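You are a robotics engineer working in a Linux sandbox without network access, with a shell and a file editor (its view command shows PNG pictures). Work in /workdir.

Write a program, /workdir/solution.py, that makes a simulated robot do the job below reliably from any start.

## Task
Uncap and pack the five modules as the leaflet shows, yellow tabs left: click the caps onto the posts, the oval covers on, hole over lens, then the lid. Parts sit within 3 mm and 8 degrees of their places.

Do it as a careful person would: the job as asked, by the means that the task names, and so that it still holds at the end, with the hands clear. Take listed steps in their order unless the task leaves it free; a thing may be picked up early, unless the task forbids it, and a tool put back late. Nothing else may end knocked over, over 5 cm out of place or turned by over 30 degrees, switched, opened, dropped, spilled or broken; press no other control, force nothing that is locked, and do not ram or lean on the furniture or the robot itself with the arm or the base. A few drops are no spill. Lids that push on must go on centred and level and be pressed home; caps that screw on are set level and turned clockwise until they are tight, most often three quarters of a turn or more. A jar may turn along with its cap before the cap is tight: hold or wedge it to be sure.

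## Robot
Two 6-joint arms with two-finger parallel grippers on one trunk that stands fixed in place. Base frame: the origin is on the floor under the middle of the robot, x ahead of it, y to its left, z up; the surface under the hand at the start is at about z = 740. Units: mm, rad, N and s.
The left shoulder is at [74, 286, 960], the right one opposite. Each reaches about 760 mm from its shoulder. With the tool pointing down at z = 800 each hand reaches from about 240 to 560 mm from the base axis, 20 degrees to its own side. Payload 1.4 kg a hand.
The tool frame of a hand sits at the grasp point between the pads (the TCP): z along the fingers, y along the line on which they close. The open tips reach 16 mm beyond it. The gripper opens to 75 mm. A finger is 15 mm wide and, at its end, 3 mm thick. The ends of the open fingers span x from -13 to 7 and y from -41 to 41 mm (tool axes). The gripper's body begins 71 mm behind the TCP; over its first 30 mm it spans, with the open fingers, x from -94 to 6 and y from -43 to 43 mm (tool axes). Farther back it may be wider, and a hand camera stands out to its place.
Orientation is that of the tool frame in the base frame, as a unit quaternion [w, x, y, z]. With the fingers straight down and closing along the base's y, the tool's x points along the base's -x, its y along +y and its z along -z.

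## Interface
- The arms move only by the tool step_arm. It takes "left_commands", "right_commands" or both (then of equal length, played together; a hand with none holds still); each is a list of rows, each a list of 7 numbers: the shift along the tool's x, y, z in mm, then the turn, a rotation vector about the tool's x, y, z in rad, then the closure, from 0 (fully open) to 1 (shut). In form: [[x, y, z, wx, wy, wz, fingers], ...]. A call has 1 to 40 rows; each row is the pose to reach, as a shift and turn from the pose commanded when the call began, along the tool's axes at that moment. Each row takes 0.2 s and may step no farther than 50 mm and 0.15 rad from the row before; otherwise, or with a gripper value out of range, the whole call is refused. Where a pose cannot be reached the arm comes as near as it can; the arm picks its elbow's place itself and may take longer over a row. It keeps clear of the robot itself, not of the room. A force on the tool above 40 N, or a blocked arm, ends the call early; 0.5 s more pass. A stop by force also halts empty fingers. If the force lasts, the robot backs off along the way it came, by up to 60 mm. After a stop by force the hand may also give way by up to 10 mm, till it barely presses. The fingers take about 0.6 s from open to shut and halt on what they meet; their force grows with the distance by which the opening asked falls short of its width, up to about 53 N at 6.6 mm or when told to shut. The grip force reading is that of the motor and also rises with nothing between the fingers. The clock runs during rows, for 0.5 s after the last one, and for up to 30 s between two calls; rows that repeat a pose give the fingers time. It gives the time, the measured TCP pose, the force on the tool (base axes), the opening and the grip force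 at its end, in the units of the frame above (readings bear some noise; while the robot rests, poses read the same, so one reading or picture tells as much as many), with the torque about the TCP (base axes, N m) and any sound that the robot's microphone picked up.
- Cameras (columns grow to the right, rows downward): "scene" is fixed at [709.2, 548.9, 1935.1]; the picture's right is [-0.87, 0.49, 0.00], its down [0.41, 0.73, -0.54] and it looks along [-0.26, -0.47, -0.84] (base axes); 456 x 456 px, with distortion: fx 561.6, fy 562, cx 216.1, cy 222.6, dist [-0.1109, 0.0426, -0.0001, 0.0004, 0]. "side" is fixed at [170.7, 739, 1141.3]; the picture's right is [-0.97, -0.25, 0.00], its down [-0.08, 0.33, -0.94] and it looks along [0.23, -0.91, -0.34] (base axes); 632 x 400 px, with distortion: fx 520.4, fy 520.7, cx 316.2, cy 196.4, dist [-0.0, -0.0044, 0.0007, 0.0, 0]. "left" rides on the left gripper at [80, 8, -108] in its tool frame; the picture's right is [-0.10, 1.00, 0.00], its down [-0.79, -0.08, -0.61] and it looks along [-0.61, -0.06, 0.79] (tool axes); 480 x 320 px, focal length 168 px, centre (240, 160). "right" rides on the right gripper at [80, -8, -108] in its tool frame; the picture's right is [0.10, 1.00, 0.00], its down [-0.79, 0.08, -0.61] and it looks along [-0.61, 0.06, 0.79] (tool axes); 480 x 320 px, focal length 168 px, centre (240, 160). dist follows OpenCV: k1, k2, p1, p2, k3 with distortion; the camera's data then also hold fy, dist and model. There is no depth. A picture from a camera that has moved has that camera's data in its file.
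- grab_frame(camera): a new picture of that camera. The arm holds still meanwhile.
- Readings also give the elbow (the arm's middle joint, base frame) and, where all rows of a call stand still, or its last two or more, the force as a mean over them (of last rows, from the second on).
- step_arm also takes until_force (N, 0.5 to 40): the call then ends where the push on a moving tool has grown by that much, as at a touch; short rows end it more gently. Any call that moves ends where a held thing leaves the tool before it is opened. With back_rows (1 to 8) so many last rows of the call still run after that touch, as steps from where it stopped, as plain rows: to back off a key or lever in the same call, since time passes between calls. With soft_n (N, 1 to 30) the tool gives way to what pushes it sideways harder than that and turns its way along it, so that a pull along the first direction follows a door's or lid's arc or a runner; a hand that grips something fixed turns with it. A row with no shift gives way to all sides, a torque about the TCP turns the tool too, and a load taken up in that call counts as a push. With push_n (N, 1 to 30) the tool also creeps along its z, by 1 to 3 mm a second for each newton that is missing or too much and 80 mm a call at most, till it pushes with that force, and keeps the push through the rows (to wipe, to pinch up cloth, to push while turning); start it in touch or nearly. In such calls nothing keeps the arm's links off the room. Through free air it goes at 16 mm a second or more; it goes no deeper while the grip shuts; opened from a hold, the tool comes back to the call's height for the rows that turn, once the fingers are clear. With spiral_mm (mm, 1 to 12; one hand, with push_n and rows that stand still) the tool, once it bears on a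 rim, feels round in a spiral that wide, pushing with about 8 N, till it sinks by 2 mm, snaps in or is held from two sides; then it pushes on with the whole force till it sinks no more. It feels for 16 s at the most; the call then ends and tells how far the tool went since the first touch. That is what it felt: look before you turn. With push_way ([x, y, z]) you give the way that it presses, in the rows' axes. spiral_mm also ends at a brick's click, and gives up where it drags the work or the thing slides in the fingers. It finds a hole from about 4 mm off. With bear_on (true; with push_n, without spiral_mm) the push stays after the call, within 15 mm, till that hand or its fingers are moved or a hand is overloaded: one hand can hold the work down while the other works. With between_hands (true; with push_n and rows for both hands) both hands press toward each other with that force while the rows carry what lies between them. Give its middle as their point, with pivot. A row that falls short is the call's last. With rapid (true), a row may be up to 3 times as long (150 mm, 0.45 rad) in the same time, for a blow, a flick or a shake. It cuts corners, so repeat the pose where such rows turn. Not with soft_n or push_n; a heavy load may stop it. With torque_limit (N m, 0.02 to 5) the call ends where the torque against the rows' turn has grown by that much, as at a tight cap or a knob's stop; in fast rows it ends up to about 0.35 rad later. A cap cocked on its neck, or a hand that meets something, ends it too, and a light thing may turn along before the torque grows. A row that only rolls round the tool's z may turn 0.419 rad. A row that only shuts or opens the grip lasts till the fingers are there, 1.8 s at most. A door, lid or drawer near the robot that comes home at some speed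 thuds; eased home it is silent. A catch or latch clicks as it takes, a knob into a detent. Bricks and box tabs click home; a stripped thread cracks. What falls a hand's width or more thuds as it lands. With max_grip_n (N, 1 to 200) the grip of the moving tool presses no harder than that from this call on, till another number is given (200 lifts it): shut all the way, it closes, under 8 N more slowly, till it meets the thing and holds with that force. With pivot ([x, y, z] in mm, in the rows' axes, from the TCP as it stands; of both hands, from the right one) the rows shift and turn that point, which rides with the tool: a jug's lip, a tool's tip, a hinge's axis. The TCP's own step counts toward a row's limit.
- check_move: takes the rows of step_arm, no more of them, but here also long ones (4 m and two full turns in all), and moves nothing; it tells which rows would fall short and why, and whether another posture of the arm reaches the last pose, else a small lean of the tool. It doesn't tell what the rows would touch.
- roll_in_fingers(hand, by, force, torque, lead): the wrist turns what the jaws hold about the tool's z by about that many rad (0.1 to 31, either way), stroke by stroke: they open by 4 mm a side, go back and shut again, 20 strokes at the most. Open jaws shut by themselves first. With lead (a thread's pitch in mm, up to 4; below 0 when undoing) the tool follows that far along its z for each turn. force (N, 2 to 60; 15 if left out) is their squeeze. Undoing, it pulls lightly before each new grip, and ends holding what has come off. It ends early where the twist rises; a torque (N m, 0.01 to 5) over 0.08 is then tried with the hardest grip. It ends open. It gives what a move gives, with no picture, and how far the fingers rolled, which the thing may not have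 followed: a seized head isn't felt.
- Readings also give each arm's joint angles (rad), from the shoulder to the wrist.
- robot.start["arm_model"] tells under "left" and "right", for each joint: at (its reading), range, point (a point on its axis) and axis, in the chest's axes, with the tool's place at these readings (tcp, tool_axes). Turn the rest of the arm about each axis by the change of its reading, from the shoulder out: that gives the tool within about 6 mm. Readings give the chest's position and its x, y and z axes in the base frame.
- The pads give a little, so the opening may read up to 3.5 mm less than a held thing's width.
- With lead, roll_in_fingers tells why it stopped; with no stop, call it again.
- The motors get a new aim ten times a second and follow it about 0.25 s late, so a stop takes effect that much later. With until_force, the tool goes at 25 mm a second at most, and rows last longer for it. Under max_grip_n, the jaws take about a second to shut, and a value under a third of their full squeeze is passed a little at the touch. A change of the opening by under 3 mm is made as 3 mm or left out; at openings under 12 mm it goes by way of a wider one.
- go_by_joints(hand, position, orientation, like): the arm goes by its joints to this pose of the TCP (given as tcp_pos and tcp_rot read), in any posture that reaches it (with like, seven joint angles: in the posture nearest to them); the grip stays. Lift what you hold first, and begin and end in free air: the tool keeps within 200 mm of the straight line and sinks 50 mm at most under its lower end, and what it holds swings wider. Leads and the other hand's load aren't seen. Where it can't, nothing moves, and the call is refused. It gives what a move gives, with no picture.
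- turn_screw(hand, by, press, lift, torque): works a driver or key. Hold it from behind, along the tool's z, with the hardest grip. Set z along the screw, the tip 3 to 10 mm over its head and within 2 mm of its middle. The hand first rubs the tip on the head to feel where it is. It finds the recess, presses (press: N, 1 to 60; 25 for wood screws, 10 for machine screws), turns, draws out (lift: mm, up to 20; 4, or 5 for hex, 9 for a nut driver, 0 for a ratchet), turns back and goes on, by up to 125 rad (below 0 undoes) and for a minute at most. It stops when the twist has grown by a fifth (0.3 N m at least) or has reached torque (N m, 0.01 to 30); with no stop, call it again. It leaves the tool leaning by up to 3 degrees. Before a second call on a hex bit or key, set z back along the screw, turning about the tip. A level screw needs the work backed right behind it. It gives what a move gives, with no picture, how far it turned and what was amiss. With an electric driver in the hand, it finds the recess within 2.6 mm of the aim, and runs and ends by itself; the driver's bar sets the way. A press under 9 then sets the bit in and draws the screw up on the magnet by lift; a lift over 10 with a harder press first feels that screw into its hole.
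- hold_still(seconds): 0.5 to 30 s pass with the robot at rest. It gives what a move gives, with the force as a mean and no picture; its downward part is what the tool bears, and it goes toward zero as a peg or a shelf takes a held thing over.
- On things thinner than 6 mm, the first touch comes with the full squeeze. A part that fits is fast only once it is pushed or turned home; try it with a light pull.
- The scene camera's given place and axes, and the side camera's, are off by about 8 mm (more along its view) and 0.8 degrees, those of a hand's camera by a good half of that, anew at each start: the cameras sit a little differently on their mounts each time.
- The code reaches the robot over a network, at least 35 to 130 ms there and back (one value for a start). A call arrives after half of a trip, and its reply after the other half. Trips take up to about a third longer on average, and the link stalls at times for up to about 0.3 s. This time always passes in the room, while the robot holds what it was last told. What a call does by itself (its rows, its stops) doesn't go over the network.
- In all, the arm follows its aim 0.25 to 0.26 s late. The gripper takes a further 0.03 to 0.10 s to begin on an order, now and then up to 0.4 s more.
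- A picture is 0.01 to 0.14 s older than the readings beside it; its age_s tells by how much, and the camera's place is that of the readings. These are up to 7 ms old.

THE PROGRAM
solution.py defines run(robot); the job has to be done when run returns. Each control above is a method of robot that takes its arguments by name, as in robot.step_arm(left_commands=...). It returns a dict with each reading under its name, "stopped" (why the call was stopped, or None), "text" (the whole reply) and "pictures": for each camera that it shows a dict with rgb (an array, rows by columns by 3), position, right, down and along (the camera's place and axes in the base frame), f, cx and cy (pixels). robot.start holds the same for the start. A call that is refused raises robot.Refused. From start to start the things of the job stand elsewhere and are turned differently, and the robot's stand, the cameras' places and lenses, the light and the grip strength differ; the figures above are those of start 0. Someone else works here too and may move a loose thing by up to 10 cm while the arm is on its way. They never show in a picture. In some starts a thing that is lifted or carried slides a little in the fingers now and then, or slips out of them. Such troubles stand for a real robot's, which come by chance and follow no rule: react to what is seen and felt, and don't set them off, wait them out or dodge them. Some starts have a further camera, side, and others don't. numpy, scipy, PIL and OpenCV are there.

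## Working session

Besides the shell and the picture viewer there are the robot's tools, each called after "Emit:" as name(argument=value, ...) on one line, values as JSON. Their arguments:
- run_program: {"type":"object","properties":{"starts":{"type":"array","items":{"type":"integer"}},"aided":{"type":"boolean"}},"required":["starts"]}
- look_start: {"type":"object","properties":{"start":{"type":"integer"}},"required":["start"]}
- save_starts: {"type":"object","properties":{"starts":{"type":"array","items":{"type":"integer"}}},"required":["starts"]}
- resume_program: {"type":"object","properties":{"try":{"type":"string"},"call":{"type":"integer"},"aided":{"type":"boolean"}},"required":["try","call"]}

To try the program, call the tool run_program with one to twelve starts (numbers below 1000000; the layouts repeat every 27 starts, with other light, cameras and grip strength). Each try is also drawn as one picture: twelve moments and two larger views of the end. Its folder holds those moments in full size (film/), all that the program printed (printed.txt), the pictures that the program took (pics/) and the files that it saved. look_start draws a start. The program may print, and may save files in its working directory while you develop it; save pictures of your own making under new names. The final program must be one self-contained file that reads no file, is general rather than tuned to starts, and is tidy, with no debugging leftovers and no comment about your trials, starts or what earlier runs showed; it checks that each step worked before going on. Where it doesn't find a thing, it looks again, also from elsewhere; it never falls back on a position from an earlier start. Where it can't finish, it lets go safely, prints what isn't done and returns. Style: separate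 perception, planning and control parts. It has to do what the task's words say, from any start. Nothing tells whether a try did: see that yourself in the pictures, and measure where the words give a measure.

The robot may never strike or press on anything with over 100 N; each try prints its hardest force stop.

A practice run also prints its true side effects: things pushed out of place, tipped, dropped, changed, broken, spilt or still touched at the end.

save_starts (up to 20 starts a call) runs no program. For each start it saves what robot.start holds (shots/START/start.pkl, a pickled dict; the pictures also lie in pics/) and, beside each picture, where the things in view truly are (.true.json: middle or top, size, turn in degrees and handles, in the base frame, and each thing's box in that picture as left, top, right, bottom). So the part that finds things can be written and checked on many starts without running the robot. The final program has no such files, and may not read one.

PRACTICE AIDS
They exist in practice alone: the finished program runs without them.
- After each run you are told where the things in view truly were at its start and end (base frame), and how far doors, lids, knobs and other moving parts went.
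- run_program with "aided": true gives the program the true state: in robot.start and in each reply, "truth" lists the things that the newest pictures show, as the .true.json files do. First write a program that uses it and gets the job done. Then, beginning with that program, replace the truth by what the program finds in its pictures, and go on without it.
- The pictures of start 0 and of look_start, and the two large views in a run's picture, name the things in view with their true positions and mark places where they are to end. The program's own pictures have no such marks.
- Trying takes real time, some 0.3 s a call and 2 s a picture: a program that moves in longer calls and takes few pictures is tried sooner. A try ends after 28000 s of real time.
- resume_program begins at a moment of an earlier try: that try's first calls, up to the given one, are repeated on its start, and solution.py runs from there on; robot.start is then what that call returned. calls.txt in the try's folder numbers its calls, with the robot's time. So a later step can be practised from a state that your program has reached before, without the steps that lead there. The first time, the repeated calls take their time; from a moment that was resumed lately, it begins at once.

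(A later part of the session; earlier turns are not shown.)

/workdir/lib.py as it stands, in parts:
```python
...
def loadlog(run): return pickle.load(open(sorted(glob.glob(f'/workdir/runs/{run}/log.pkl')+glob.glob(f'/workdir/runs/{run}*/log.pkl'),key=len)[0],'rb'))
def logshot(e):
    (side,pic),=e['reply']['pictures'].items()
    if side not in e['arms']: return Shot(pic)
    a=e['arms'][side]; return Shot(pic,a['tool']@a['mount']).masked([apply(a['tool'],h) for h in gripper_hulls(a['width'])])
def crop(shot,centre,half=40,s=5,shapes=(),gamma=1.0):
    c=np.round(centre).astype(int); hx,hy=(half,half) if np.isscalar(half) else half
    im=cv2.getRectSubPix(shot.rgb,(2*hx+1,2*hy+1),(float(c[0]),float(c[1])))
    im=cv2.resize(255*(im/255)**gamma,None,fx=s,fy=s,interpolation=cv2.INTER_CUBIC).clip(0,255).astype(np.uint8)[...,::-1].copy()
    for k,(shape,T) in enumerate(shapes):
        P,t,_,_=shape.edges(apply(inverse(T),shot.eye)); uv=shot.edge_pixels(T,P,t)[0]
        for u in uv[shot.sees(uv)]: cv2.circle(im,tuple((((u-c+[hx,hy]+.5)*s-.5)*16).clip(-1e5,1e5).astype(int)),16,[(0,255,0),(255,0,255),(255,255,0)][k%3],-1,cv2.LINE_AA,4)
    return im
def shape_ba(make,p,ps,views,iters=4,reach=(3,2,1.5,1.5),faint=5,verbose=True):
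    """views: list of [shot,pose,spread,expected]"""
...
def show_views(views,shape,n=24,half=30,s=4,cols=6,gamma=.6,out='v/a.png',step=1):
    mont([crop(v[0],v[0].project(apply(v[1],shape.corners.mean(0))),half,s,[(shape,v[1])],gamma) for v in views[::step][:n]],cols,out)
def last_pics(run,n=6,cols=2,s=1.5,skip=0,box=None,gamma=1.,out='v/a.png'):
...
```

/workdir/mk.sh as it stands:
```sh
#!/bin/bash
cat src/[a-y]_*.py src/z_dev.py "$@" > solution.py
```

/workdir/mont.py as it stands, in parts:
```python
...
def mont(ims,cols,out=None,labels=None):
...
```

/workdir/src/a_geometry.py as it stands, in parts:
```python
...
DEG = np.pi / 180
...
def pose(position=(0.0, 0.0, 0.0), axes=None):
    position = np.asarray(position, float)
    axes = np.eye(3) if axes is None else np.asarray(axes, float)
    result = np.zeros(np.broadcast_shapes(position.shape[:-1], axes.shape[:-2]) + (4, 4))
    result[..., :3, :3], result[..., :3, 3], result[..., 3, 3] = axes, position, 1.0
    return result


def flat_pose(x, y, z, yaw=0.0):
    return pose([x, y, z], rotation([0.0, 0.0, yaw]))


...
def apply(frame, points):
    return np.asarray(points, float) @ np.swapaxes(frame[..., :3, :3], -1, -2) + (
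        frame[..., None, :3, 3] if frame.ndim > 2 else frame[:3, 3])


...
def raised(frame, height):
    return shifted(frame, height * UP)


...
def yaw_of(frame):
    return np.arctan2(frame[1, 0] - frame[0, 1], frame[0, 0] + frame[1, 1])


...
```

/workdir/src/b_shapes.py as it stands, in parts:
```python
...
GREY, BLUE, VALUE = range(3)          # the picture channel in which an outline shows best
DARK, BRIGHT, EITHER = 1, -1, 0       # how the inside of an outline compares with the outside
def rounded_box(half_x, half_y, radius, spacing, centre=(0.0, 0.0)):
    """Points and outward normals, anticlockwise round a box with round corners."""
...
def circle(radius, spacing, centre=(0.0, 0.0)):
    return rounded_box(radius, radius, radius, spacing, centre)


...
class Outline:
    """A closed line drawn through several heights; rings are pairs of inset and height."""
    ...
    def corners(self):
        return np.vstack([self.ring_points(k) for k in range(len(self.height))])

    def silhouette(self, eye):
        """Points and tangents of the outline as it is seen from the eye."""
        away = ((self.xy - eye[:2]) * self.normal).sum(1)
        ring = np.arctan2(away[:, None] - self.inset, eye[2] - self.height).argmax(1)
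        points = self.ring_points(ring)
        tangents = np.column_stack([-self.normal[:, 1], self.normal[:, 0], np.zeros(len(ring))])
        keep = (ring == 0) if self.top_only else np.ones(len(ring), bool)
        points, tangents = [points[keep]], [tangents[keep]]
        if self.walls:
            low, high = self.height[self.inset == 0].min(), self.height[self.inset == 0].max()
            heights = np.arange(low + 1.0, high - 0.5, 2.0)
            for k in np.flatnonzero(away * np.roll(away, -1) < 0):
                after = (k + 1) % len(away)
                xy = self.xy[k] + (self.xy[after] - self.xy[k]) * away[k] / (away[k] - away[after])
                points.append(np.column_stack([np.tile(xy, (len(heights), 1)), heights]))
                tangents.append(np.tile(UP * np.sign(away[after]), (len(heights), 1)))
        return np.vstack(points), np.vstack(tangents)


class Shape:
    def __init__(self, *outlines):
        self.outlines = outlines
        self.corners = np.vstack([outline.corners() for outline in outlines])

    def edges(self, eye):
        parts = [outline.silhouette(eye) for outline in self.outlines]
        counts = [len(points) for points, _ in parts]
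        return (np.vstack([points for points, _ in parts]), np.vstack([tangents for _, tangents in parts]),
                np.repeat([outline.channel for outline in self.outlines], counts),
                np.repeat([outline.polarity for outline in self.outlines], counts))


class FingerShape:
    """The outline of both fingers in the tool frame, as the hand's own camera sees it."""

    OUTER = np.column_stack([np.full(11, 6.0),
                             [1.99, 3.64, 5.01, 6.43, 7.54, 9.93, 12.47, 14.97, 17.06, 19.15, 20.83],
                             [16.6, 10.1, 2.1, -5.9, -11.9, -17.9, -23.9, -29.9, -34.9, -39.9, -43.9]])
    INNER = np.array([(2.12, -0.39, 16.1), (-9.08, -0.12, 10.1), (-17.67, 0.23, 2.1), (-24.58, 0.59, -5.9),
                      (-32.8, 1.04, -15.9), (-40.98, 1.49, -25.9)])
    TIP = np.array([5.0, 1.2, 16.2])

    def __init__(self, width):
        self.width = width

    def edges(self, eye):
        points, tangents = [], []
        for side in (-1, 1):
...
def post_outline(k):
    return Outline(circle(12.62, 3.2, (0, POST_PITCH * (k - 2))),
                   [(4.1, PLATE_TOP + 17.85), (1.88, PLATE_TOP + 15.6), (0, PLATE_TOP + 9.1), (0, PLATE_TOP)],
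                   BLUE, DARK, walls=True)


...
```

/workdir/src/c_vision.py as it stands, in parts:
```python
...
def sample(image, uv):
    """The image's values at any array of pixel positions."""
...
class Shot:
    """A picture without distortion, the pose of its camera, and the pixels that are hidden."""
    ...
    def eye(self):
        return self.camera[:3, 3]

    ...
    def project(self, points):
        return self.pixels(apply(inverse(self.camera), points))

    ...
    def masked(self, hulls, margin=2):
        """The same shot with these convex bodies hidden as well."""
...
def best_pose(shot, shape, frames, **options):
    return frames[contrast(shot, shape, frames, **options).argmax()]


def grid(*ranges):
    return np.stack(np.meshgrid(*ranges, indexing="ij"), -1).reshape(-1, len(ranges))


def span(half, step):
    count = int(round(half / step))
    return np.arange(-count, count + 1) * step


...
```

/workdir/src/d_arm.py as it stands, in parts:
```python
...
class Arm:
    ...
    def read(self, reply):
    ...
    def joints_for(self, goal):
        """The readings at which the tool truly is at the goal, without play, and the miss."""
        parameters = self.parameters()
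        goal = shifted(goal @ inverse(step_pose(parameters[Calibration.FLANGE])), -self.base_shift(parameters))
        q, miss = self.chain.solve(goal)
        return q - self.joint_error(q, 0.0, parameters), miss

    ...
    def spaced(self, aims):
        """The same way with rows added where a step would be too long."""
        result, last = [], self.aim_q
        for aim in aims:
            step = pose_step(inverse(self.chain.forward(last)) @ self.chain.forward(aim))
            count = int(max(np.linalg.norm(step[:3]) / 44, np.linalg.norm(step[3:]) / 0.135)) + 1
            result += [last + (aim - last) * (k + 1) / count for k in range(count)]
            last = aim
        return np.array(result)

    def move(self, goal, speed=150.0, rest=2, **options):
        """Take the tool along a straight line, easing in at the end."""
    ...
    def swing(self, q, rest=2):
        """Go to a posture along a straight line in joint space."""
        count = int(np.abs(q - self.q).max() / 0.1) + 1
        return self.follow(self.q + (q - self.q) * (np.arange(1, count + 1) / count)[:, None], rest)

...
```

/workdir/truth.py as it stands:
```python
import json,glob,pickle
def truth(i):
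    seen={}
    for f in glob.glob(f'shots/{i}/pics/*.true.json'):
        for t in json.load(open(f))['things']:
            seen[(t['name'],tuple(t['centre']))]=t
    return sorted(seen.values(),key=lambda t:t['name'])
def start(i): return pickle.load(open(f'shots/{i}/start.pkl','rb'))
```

Emit:
resume_program(try="015_start24", call=152, aided=true)

```text
start 24: the program crashed; ended at 246 s after 16 calls; force stops 0; side effects: none; picture: runs/016_start24/film.png
truly, at the start (base frame, mm): blister strip middle [310.0, -299.0, 746.0], turned -86.0 degrees; sample module middle [412.0, 304.0, 758.0], turned -71.0 degrees; sample module middle [379.0, 205.0, 758.0], turned -166.0 degrees; sample module middle [338.0, 271.0, 758.0], turned 4.0 degrees; sample module middle [295.0, 338.0, 758.0], turned -126.0 degrees; sample module middle [261.0, 236.0, 758.0], turned 54.0 degrees; round transport cap middle [412.0, 304.0, 765.0], turned -71.0 degrees; oval face cover middle [406.0, -262.0, 753.0], turned 169.0 degrees; round transport cap middle [379.0, 205.0, 765.0], turned -166.0 degrees; oval face cover middle [461.0, -327.0, 753.0], turned 99.0 degrees; round transport cap middle [338.0, 271.0, 765.0], turned 4.0 degrees; oval face cover middle [616.0, -304.0, 745.0], turned 54.0 degrees; round transport cap middle [295.0, 338.0, 765.0], turned -126.0 degrees; oval face cover middle [477.0, -455.0, 745.0], turned 40.0 degrees; round transport cap middle [261.0, 236.0, 765.0], turned 54.0 degrees; oval face cover middle [475.0, -400.0, 753.0], turned 17.0 degrees
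truly, at the end (base frame, mm): blister strip middle [310.0, -299.0, 746.0], turned -86.0 degrees; sample module middle [412.0, 304.0, 758.0], turned -71.0 degrees; sample module middle [384.0, 2.0, 760.0], turned 139.0 degrees; sample module middle [338.0, 271.0, 758.0], turned 4.0 degrees; sample module middle [295.0, 338.0, 758.0], turned -126.0 degrees; sample module middle [261.0, 236.0, 758.0], turned 54.0 degrees; round transport cap middle [412.0, 304.0, 765.0], turned -71.0 degrees; oval face cover middle [406.0, -262.0, 753.0], turned 169.0 degrees; round transport cap middle [420.0, 70.0, 767.0], turned 147.0 degrees; oval face cover middle [461.0, -327.0, 753.0], turned 99.0 degrees; round transport cap middle [338.0, 271.0, 765.0], turned 4.0 degrees; oval face cover middle [616.0, -304.0, 745.0], turned 54.0 degrees; round transport cap middle [295.0, 338.0, 765.0], turned -126.0 degrees; oval face cover middle [477.0, -455.0, 745.0], turned 40.0 degrees; round transport cap middle [261.0, 236.0, 765.0], turned 54.0 degrees; oval face cover middle [475.0, -400.0, 753.0], turned 17.0 degrees
Traceback (most recent call last):
  File "solution.py", line 951, in run
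    views(L, cal, apply(P, [0, 0, 15]), 166)
    ~~~~~^^^^^^^^^^^^^^^^^^^^^^^^^^^^^^^^^^^
  File "solution.py", line 942, in views
    a.move(goal, rest=3)
    ~~~~~~^^^^^^^^^^^^^^
  File "solution.py", line 785, in move
    return self.follow(self.joints_for(frames)[0], rest, **options)
           ~~~~~~~~~~~^^^^^^^^^^^^^^^^^^^^^^^^^^^^^^^^^^^^^^^^^^^^^
  File "solution.py", line 764, in follow
    reply = self.send(self.spaced(aims + aims[-1:] * rest), **options)
  File "solution.py", line 737, in send
    reply = self.link.call("step_arm", **{self.side + "_commands": self.rows(part)}, **options)
  File "solution.py", line 835, in _logged
    r = _call(self, name, **k); _logged.n += 1
  File "solution.py", line 637, in call
    reply = getattr(self.robot, name)(**arguments)
Refused: row 1 steps farther than a row can; nothing moved
```

```bash
cd /workdir && python3 - <<'E'
s=open('src/d_arm.py').read()
s=s.replace("count = int(max(np.linalg.norm(step[:3]) / 44, np.linalg.norm(step[3:]) / 0.135)) + 1","count = int(max(np.linalg.norm(step[:3]) / 44, np.linalg.norm(step[3:]) / 0.135, np.abs(aim - last).max() / 0.135)) + 1")
open('src/d_arm.py','w').write(s)
s=open('e10.py').read()
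s=s.replace("a.move(goal, rest=3)","a.swing(a.joints_for(raised(a.tool, 25))[0], 0); a.swing(a.joints_for(raised(goal, 25))[0], 0); a.move(goal, rest=3)")
open('e10.py','w').write(s)
E
./mk.sh x_common.py e10.py
```

```text
(no output)
```

Emit:
resume_program(try="015_start24", call=152, aided=true)

```text
start 24: the program ran to its end; ended at 392 s after 98 calls; force stops 0; side effects: none; picture: runs/017_start24/film.png
truly, at the start (base frame, mm): blister strip middle [310.0, -299.0, 746.0], turned -86.0 degrees; sample module middle [412.0, 304.0, 758.0], turned -71.0 degrees; sample module middle [379.0, 205.0, 758.0], turned -166.0 degrees; sample module middle [338.0, 271.0, 758.0], turned 4.0 degrees; sample module middle [295.0, 338.0, 758.0], turned -126.0 degrees; sample module middle [261.0, 236.0, 758.0], turned 54.0 degrees; round transport cap middle [412.0, 304.0, 765.0], turned -71.0 degrees; oval face cover middle [406.0, -262.0, 753.0], turned 169.0 degrees; round transport cap middle [379.0, 205.0, 765.0], turned -166.0 degrees; oval face cover middle [461.0, -327.0, 753.0], turned 99.0 degrees; round transport cap middle [338.0, 271.0, 765.0], turned 4.0 degrees; oval face cover middle [616.0, -304.0, 745.0], turned 54.0 degrees; round transport cap middle [295.0, 338.0, 765.0], turned -126.0 degrees; oval face cover middle [477.0, -455.0, 745.0], turned 40.0 degrees; round transport cap middle [261.0, 236.0, 765.0], turned 54.0 degrees; oval face cover middle [475.0, -400.0, 753.0], turned 17.0 degrees
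truly, at the end (base frame, mm): blister strip middle [310.0, -299.0, 746.0], turned -86.0 degrees; sample module middle [412.0, 304.0, 758.0], turned -71.0 degrees; sample module middle [384.0, 2.0, 760.0], turned 139.0 degrees; sample module middle [338.0, 271.0, 758.0], turned 4.0 degrees; sample module middle [295.0, 338.0, 758.0], turned -126.0 degrees; sample module middle [261.0, 236.0, 758.0], turned 54.0 degrees; round transport cap middle [412.0, 304.0, 765.0], turned -71.0 degrees; oval face cover middle [406.0, -262.0, 753.0], turned 169.0 degrees; round transport cap middle [420.0, 70.0, 767.0], turned 147.0 degrees; oval face cover middle [461.0, -327.0, 753.0], turned 99.0 degrees; round transport cap middle [338.0, 271.0, 765.0], turned 4.0 degrees; oval face cover middle [616.0, -304.0, 745.0], turned 54.0 degrees; round transport cap middle [295.0, 338.0, 765.0], turned -126.0 degrees; oval face cover middle [477.0, -455.0, 745.0], turned 40.0 degrees; round transport cap middle [261.0, 236.0, 765.0], turned 54.0 degrees; oval face cover middle [475.0, -400.0, 753.0], turned 17.0 degrees
```

```bash
cd /workdir && cat runs/017_start24/dev.txt | tr '\n' ';'; cat > m1.py <<'E'
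from lib import *
P=[e for e in loadlog('017') if e['name']=='grab_frame']; print([(e['n'],e['args']['camera']) for e in P])
k=[i for i,e in enumerate(P) if e['args']['camera']=='scene'][0]
T=pickle.load(open(glob.glob('runs/017*/log.pkl')[0],'rb'))[0]['plate']
c=apply(T,[-36,22,20])
mont([crop(logshot(e),logshot(e).project(c),19,8,(),.5) for e in P[2:k]],4,'v/a.png')
E
python3 m1.py
```

```text
  plate 203 0.88 d 4.6 [ 0.15  0.89 -0.26];  plate 187 0.85 d 3.4 [-0.73  0.05 -0.39];  plate 201 0.83 d 3.2 [0.09 0.35 0.04];skip 790.5723255738287;  plate 191 0.88 d 2.2 [-0.47  0.67 -0.2 ];  plate 166 0.73 d 2.5 [ 0.49 -0.1  -0.03];  plate 221 0.91 d 3.8 [ 0.21  0.67 -0.01];skip 788.4655527101345;skip 788.4655527101345;  plate 185 0.88 d 2.9 [-0.08 -1.16 -0.09];  plate 138 0.77 d 2.1 [-0.25 -0.66 -0.11];  plate 184 0.84 d 2.0 [ 0.23 -0.63 -0.3 ];skip 790.5723255738287;  plate 186 0.83 d 2.9 [-0.07 -0.65  0.02];  plate 198 0.87 d 3.1 [-0.34 -0.55 -0.33];  plate 203 0.90 d 2.6 [-0.38 -0.41 -0.  ];skip 788.4655527101345;skip 788.4655527101345;   # 225 step_arm None ["right hand out of reach, approached as far as the arm can: row 8 (row 8: the arm would meet the robot's body; short by 4.0 mm and 0.105 rad)"];   # 243 step_arm None ["right hand out of reach, approached as far as the arm can: row 11 (row 11: the arm would meet the robot's body; short by 3.0 mm and 0.087 rad)"];   # 244 step_arm None ["right hand out of reach, approached as far as the arm can: row 14 (row 14: the arm would meet the robot's body; short by 3.0 mm and 0.07 rad)"];skip 788.1794736083223;skip 786.8631268485141;skip 786.8631268485141;skip 781.4175620973101;skip 788.1794736083223;skip 788.1794736083223;skip 790.0009754664547;skip 779.1495929967858;skip 779.1495929967858;skip 788.1794736083223;skip 786.8631268485141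;skip 786.8631268485141;skip 781.4175620973101;skip 788.1794736083223;skip 788.1794736083223;skip 790.0009754664547;skip 779.1495929967858;skip 779.1495929967858;checkpoint 250;[(155, 'left'), (156, 'right'), (160, 'left'), (164, 'left'), (168, 'left'), (173, 'left'), (178, 'left'), (182, 'left'), (187, 'right'), (191, 'right'), (195, 'right'), (200, 'right'), (205, 'right'), (209, 'right'), (211, 'scene'), (215, 'right'), (219, 'right'), (223, 'right'), (227, 'right'), (232, 'right'), (237, 'right'), (241, 'right'), (245, 'right'), (250, 'right')]
```

View /workdir/v/a.png

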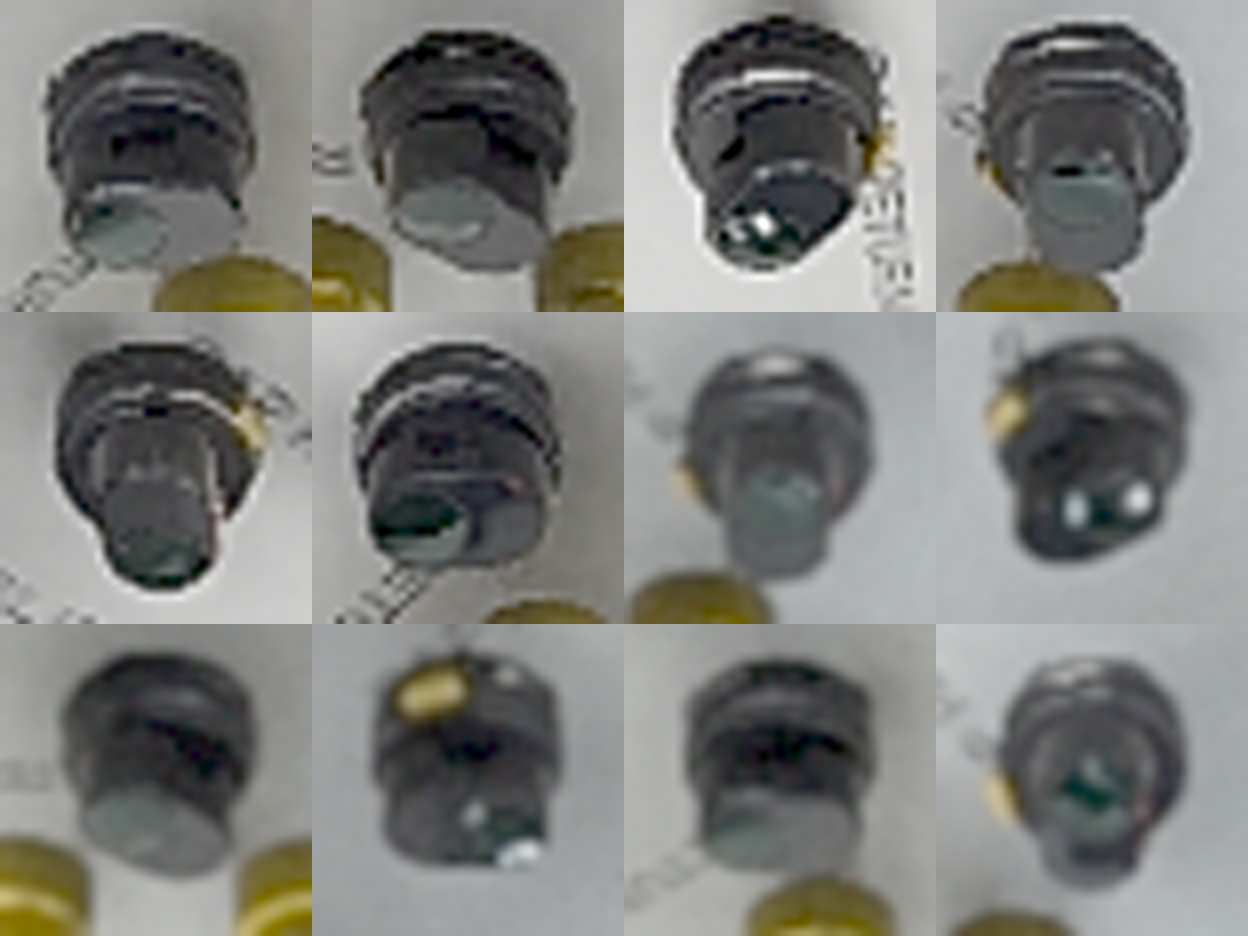

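```bash
cd /workdir && python3 -c "
from lib import *
last_pics('017',6,2,1.5,3,None,.8)"
```

```text
(no output)
```

View /workdir/v/a.png

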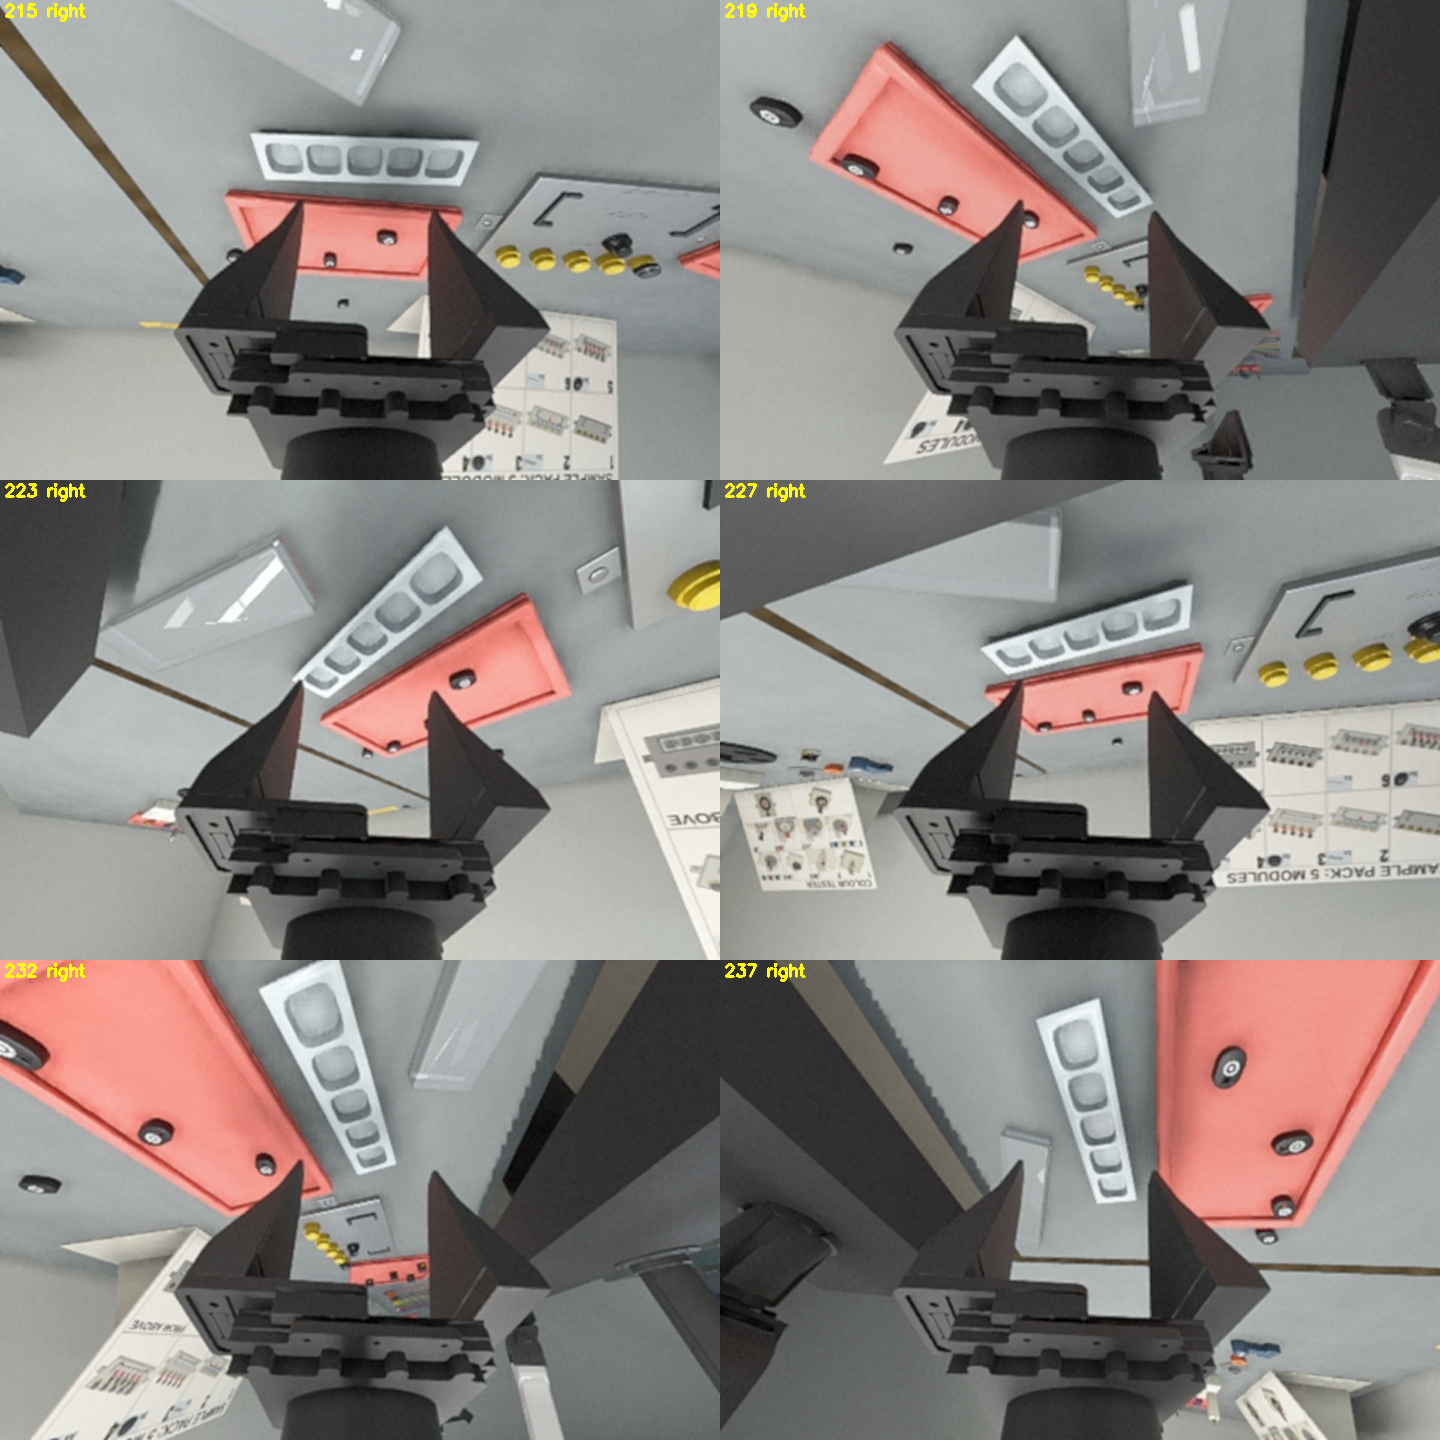

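```bash
cd /workdir && cat > m2.py <<'E'
from lib import *
P={e['n']:e for e in loadlog('017') if e['name']=='grab_frame'}; print(list(P)[-9:])
def st(im):
    g=im.astype(np.float32); lo,hi=np.percentile(g,[8,97]); return np.clip((g-lo)/(hi-lo)*255,0,255).astype(np.uint8)
ims=[st(crop(logshot(P[223]),[140,80],(80,52),4)),st(crop(logshot(P[215]),[200,45],(80,52),4)),st(crop(logshot(P[232]),[300,52],(80,52),4)),st(crop(logshot(P[219]),[300,52],(80,52),4))]
ims+=[crop(logshot(P[237]),[345,95],(53,35),6,(),.6),crop(logshot(P[219]),[60,90],(53,35),6,(),.6)]
mont(ims,2,'v/a.png')
E
python3 m2.py
```

```text
[215, 219, 223, 227, 232, 237, 241, 245, 250]
```

View /workdir/v/a.png

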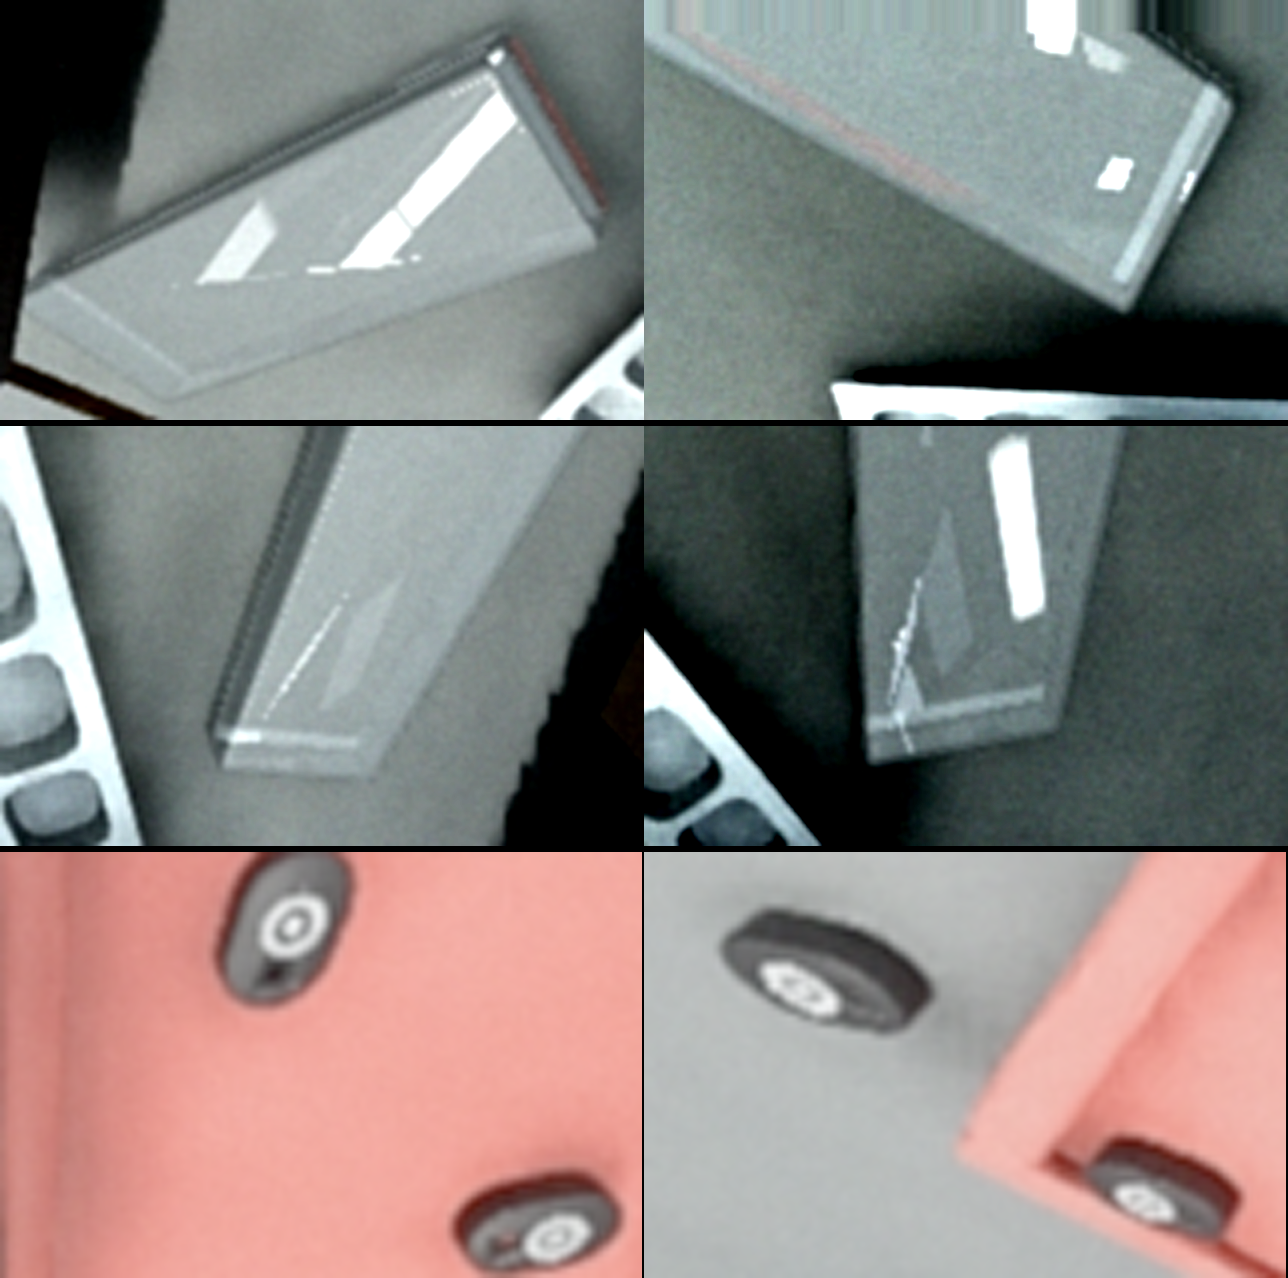

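```bash
cd /workdir && cat > m3.py <<'E'
from lib import *
import sys
ims=[]
for i in range(int(sys.argv[1]),int(sys.argv[2])):
    s=start(i); sh=Shot(s['pictures']['scene'])
    X,Y=np.meshgrid(np.arange(780,100,-2.),np.arange(200,-620,-2.),indexing='ij')
    im=sample(sh.rgb,sh.project(np.stack([X,Y,X*0+748],-1)))
    m=np.median(im.reshape(-1,3),0); im=np.clip((im-m)*3+120,0,255).astype(np.uint8)[...,::-1].copy()
    for x in range(200,800,100): cv2.line(im,(0,(780-x)//2),(6,(780-x)//2),(0,255,0),1)
    for y in range(100,-700,-100): cv2.line(im,((200-y)//2,333),((200-y)//2,340),(0,255,0),1 if y else 3)
    ims.append(im)
mont(ims,4,'v/a.png',list(range(int(sys.argv[1]),int(sys.argv[2]))))
E
python3 m3.py 0 16; python3 - <<'E'
from truth import *
for i in range(27):
    t=[t for t in truth(i) if 'blister' in t['name']]
    print(i,[(x['centre'],x['yaw'],x['tilt']) for x in t],end='; ')
E
```

```text
0 [([306.0, -141.0, 746.0], -94.0, 0)]; 1 [([355.0, -409.0, 746.0], -92.0, 0)]; 2 [([353.0, -274.0, 746.0], -90.0, 0)]; 3 [([239.0, -15.0, 746.0], 120.0, 0)]; 4 [([359.0, -368.0, 746.0], -88.0, 0)]; 5 [([356.0, -287.0, 746.0], -90.0, 0)]; 6 [([308.0, -359.0, 746.0], -97.0, 0)]; 7 [([239.0, -186.0, 746.0], -68.0, 0)]; 8 [([430.0, -126.0, 746.0], 87.0, 0)]; 9 [([293.0, -50.0, 746.0], -15.0, 0)]; 10 [([334.0, -212.0, 746.0], 1.0, 2)]; 11 [([338.0, -218.0, 746.0], -91.0, 0)]; 12 [([307.0, -263.0, 746.0], 77.0, 0)]; 13 [([403.0, -258.0, 746.0], -91.0, 0)]; 14 [([300.0, -312.0, 746.0], -93.0, 0)]; 15 [([354.0, -256.0, 746.0], -92.0, 0)]; 16 [([353.0, -276.0, 746.0], -91.0, 0)]; 17 [([298.0, -242.0, 746.0], 85.0, 0)]; 18 [([354.0, -297.0, 746.0], -83.0, 0)]; 19 [([344.0, -339.0, 746.0], -94.0, 0)]; 20 [([349.0, -251.0, 746.0], -89.0, 0)]; 21 [([326.0, -66.0, 746.0], 84.0, 0)];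 22 [([319.0, -33.0, 746.0], 85.0, 0)]; 23 [([352.0, -263.0, 746.0], 80.0, 0)]; 24 [([310.0, -299.0, 746.0], -86.0, 0)]; 25 [([358.0, -377.0, 746.0], 93.0, 0)]; 26 [([391.0, -351.0, 746.0], 89.0, 0)]; 
```

View /workdir/v/a.png

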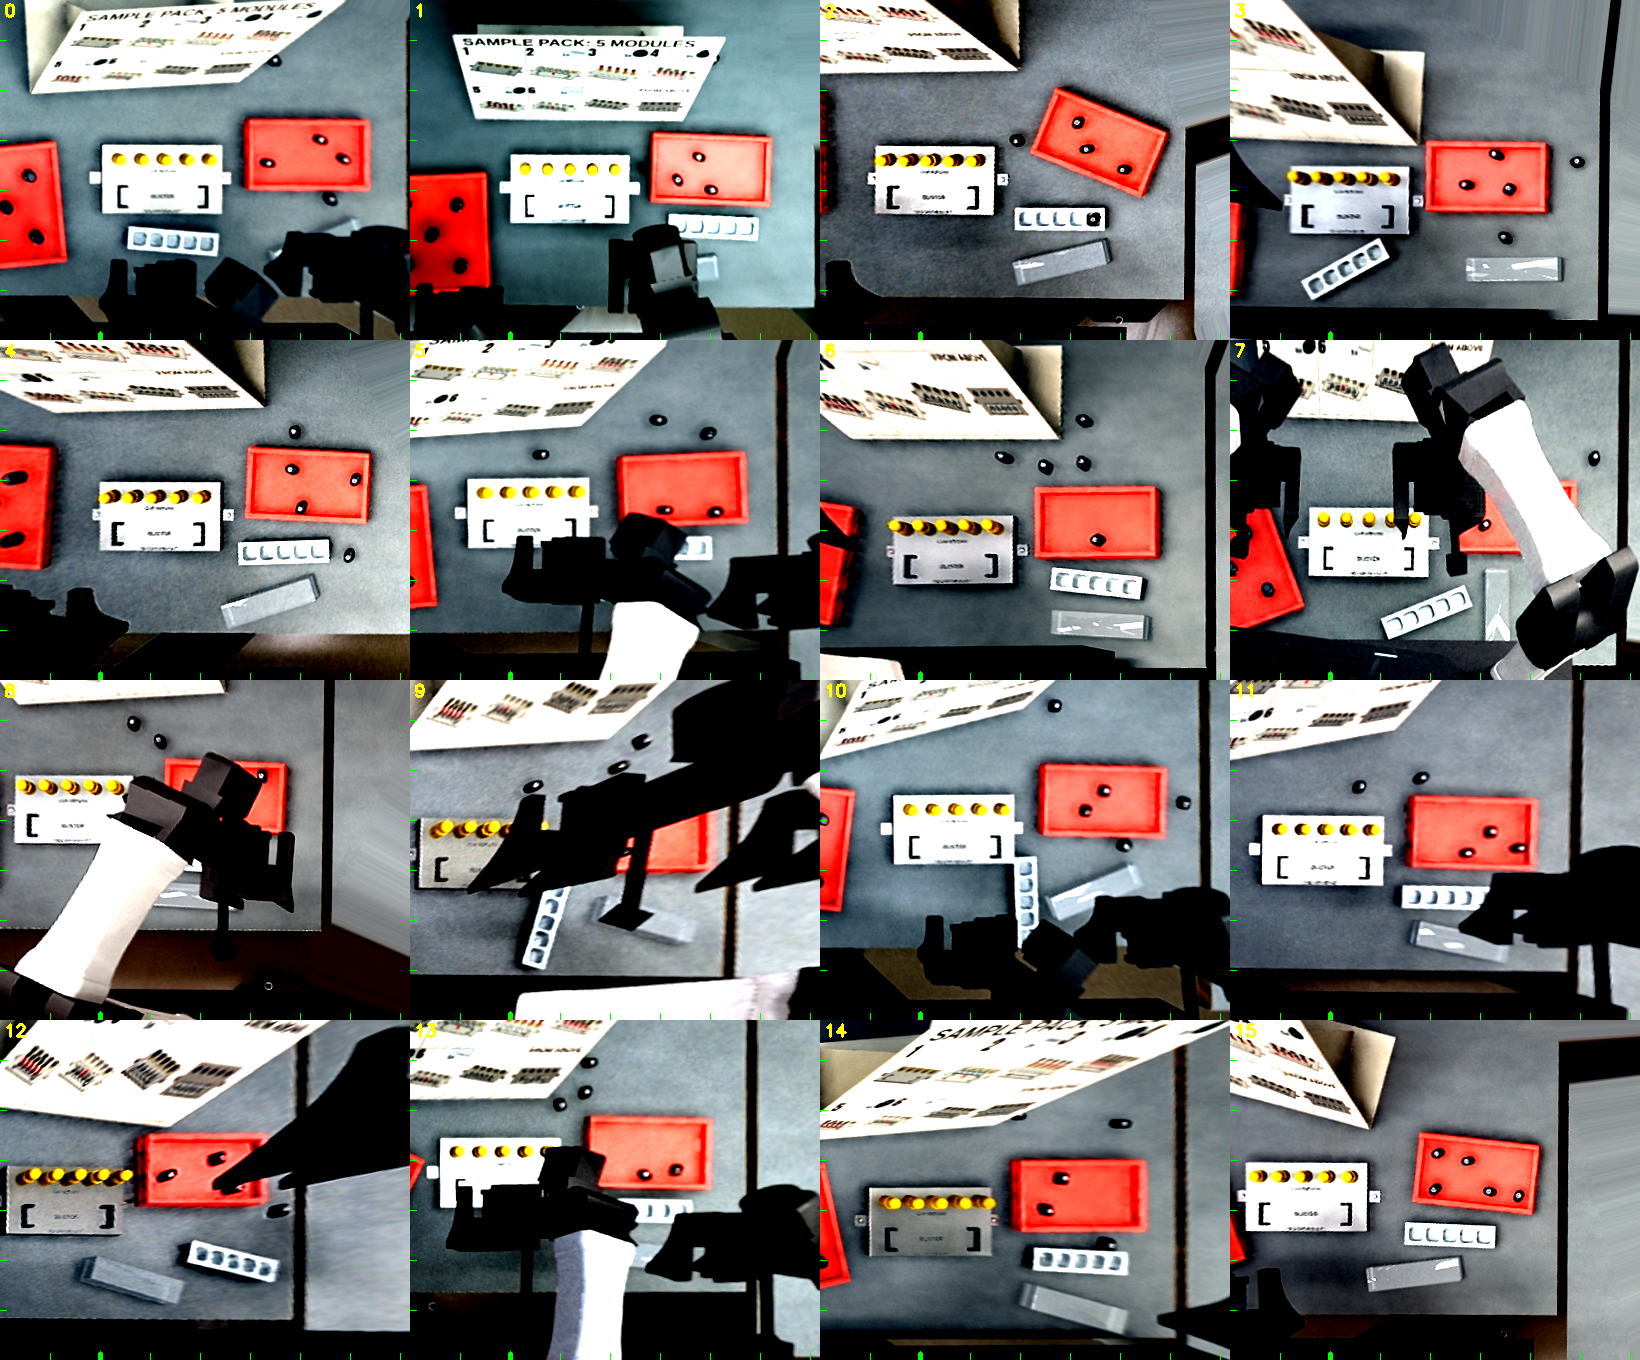

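```bash
cd /workdir && python3 m3.py 16 27
```

```text
(no output)
```

View /workdir/v/a.png

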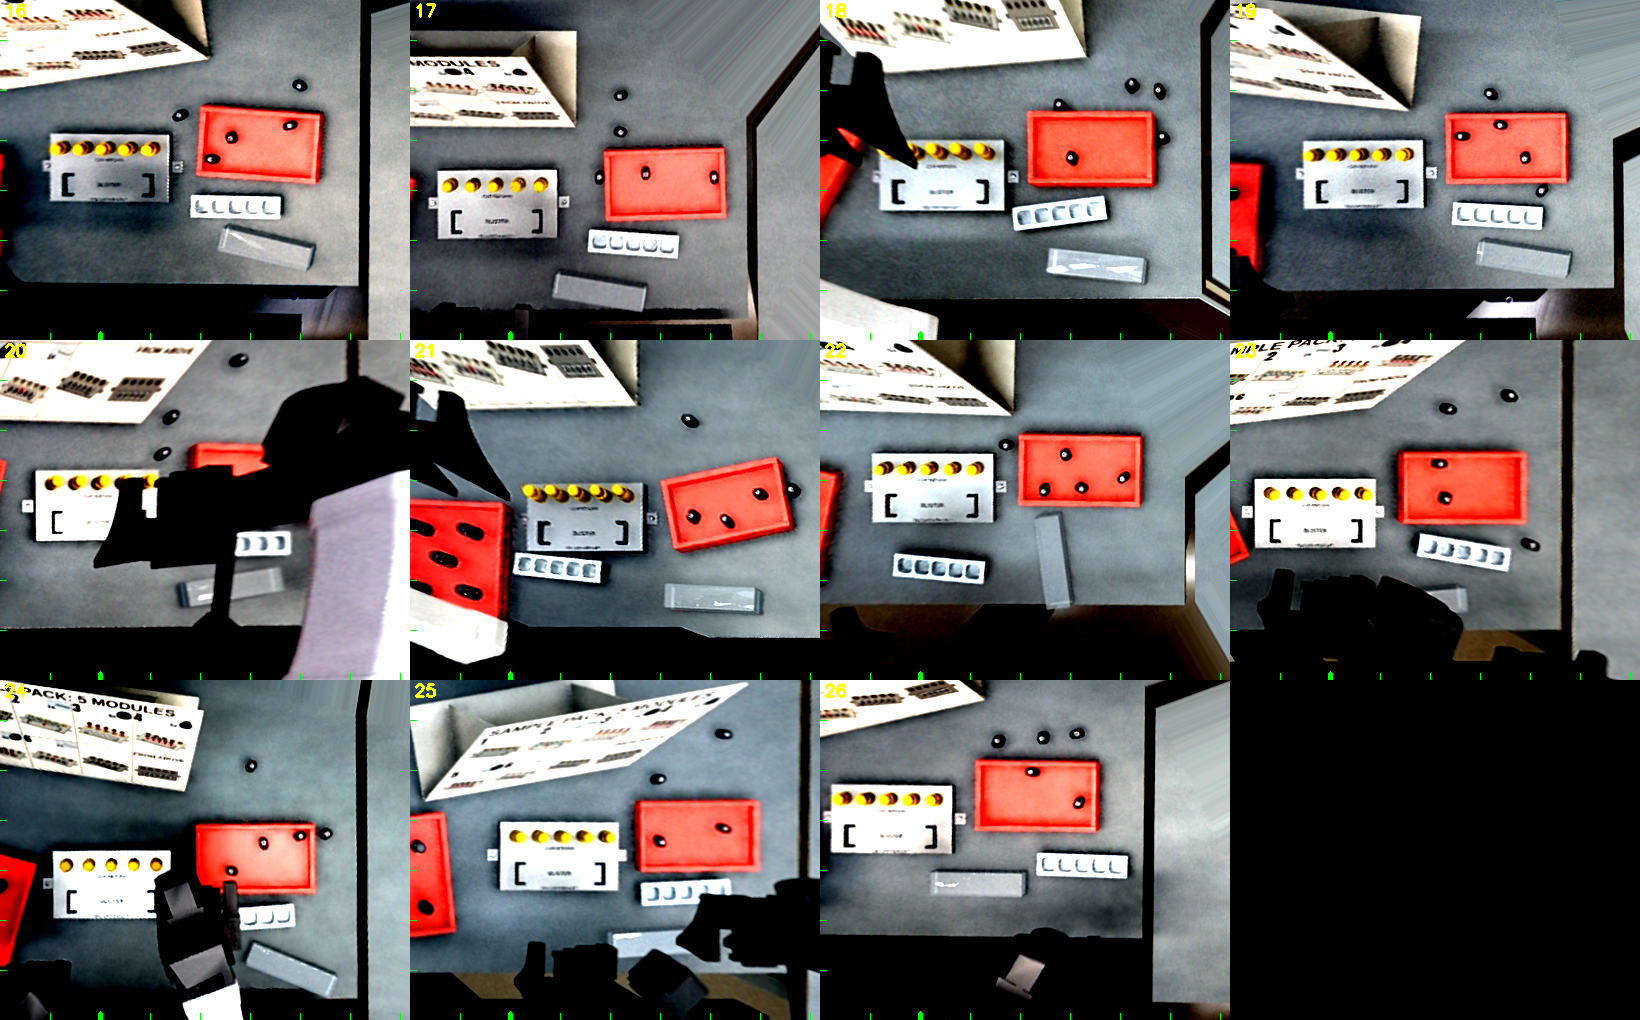

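```bash
cd /workdir
python3 - <<'E'
s=open('src/b_shapes.py').read()
s=s.replace('''        return np.vstack(points), np.vstack(tangents)


class Shape:
    def __init__(self, *outlines):
        self.outlines = outlines
        self.corners = np.vstack([outline.corners() for outline in outlines])

    def edges(self, eye):
        parts = [outline.silhouette(eye) for outline in self.outlines]
''','''        return np.vstack(points), np.vstack(tangents)

    def crosses(self, eye, points, margin=0.8):
        """Whether the rays from the eye through these points meet the body within the outline."""
        order = np.argsort(self.height)
        heights = np.linspace(self.height.min(), self.height.max(), 6)
        insets = np.interp(heights, self.height[order], self.inset[order])
        rays = points - eye
        xy = eye[:2] + rays[:, None, :2] * ((heights - eye[2]) / np.minimum(rays[:, 2:], -1e-3))[..., None]
        outside = (xy @ self.normal.T - (self.xy * self.normal).sum(1)).max(-1) + insets
        return (outside < margin).any(1)


class Shape:
    """Outlines that belong together; of those that are merged, only the common silhouette counts."""

    def __init__(self, *outlines, merged=()):
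        self.outlines, self.merged = outlines + merged, merged
        self.corners = np.vstack([outline.corners() for outline in self.outlines])

    def silhouette(self, outline, eye):
        points, tangents = outline.silhouette(eye)
        keep = np.ones(len(points), bool)
        for other in self.merged if outline in self.merged else ():
            if other is not outline:
                keep &= ~other.crosses(eye, points)
        return points[keep], tangents[keep]

    def edges(self, eye):
        parts = [self.silhouette(outline, eye) for outline in self.outlines]
''')
open('src/b_shapes.py','w').write(s)
E
cat > m4.py <<'E'
from lib import *
P=[e for e in loadlog('017') if e['name']=='grab_frame']
k=[i for i,e in enumerate(P) if e['args']['camera']=='scene'][0]
def make(p): return Shape(merged=(Outline(circle(p[0],1.6),[(p[1],p[2]),(0,p[3]),(p[8],0)],VALUE,DARK,walls=True),Outline(rounded_box(p[4],p[5],p[4]-p[7],1.6),[(0,p[6]),(0,9)],VALUE,DARK,walls=True)))
p0=[12.2,1.2,10.5,6,7,10.5,20,0.01,.01]
V=[]
for e in P[2:k]:
    sh=logshot(e); T=e['plate']; sh=sh.masked([apply(T,post_outline(j).corners()) for j in range(5)],1)
    g=T@flat_pose(-35.5,21,10,139*DEG); st=best_pose(sh,make(p0),g@pose(grid(span(4,1),span(4,1),[0]))); V.append([sh,st,[3,3,.5,.004,.004,.1],g])
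p=shape_ba(make,p0,[.5,1,2,2,1,1,.1,.001,.001],V,6)
for v in V: print(v[1][:3,3],yaw_of(v[1])/DEG)
show_views(V,make(p),12,19,8,4,.5)
E
python3 m4.py
```

```text
0 [12.4   0.85 10.31  7.76  6.8  10.41 19.74  0.01  0.01] mad 0.29 share 0.91
5 [12.56  1.11 10.47  7.78  6.66 10.3  19.73  0.01  0.01] mad 0.16 share 0.97
  sd [0.06 0.35 0.63 0.34 0.08 0.07 0.08 0.   0.  ]
[386.69   1.72 750.18] 139.50987563809124
[387.86   3.07 750.02] 141.60587047228586
[385.67   2.17 749.76] 138.65776274269032
[386.95   2.43 750.06] 138.07621724402136
[385.2    2.84 749.86] 139.10317674641
[385.86   1.97 749.88] 138.89072394626803
[386.43   4.1  749.87] 136.35886173676684
[386.25   3.79 749.6 ] 138.2625313431895
[386.56   3.31 749.82] 140.2128689183256
[386.28   3.25 750.02] 136.23845760836582
[387.07   2.78 749.9 ] 135.85063875244956
[386.33   3.26 749.88] 137.3806047263093
```

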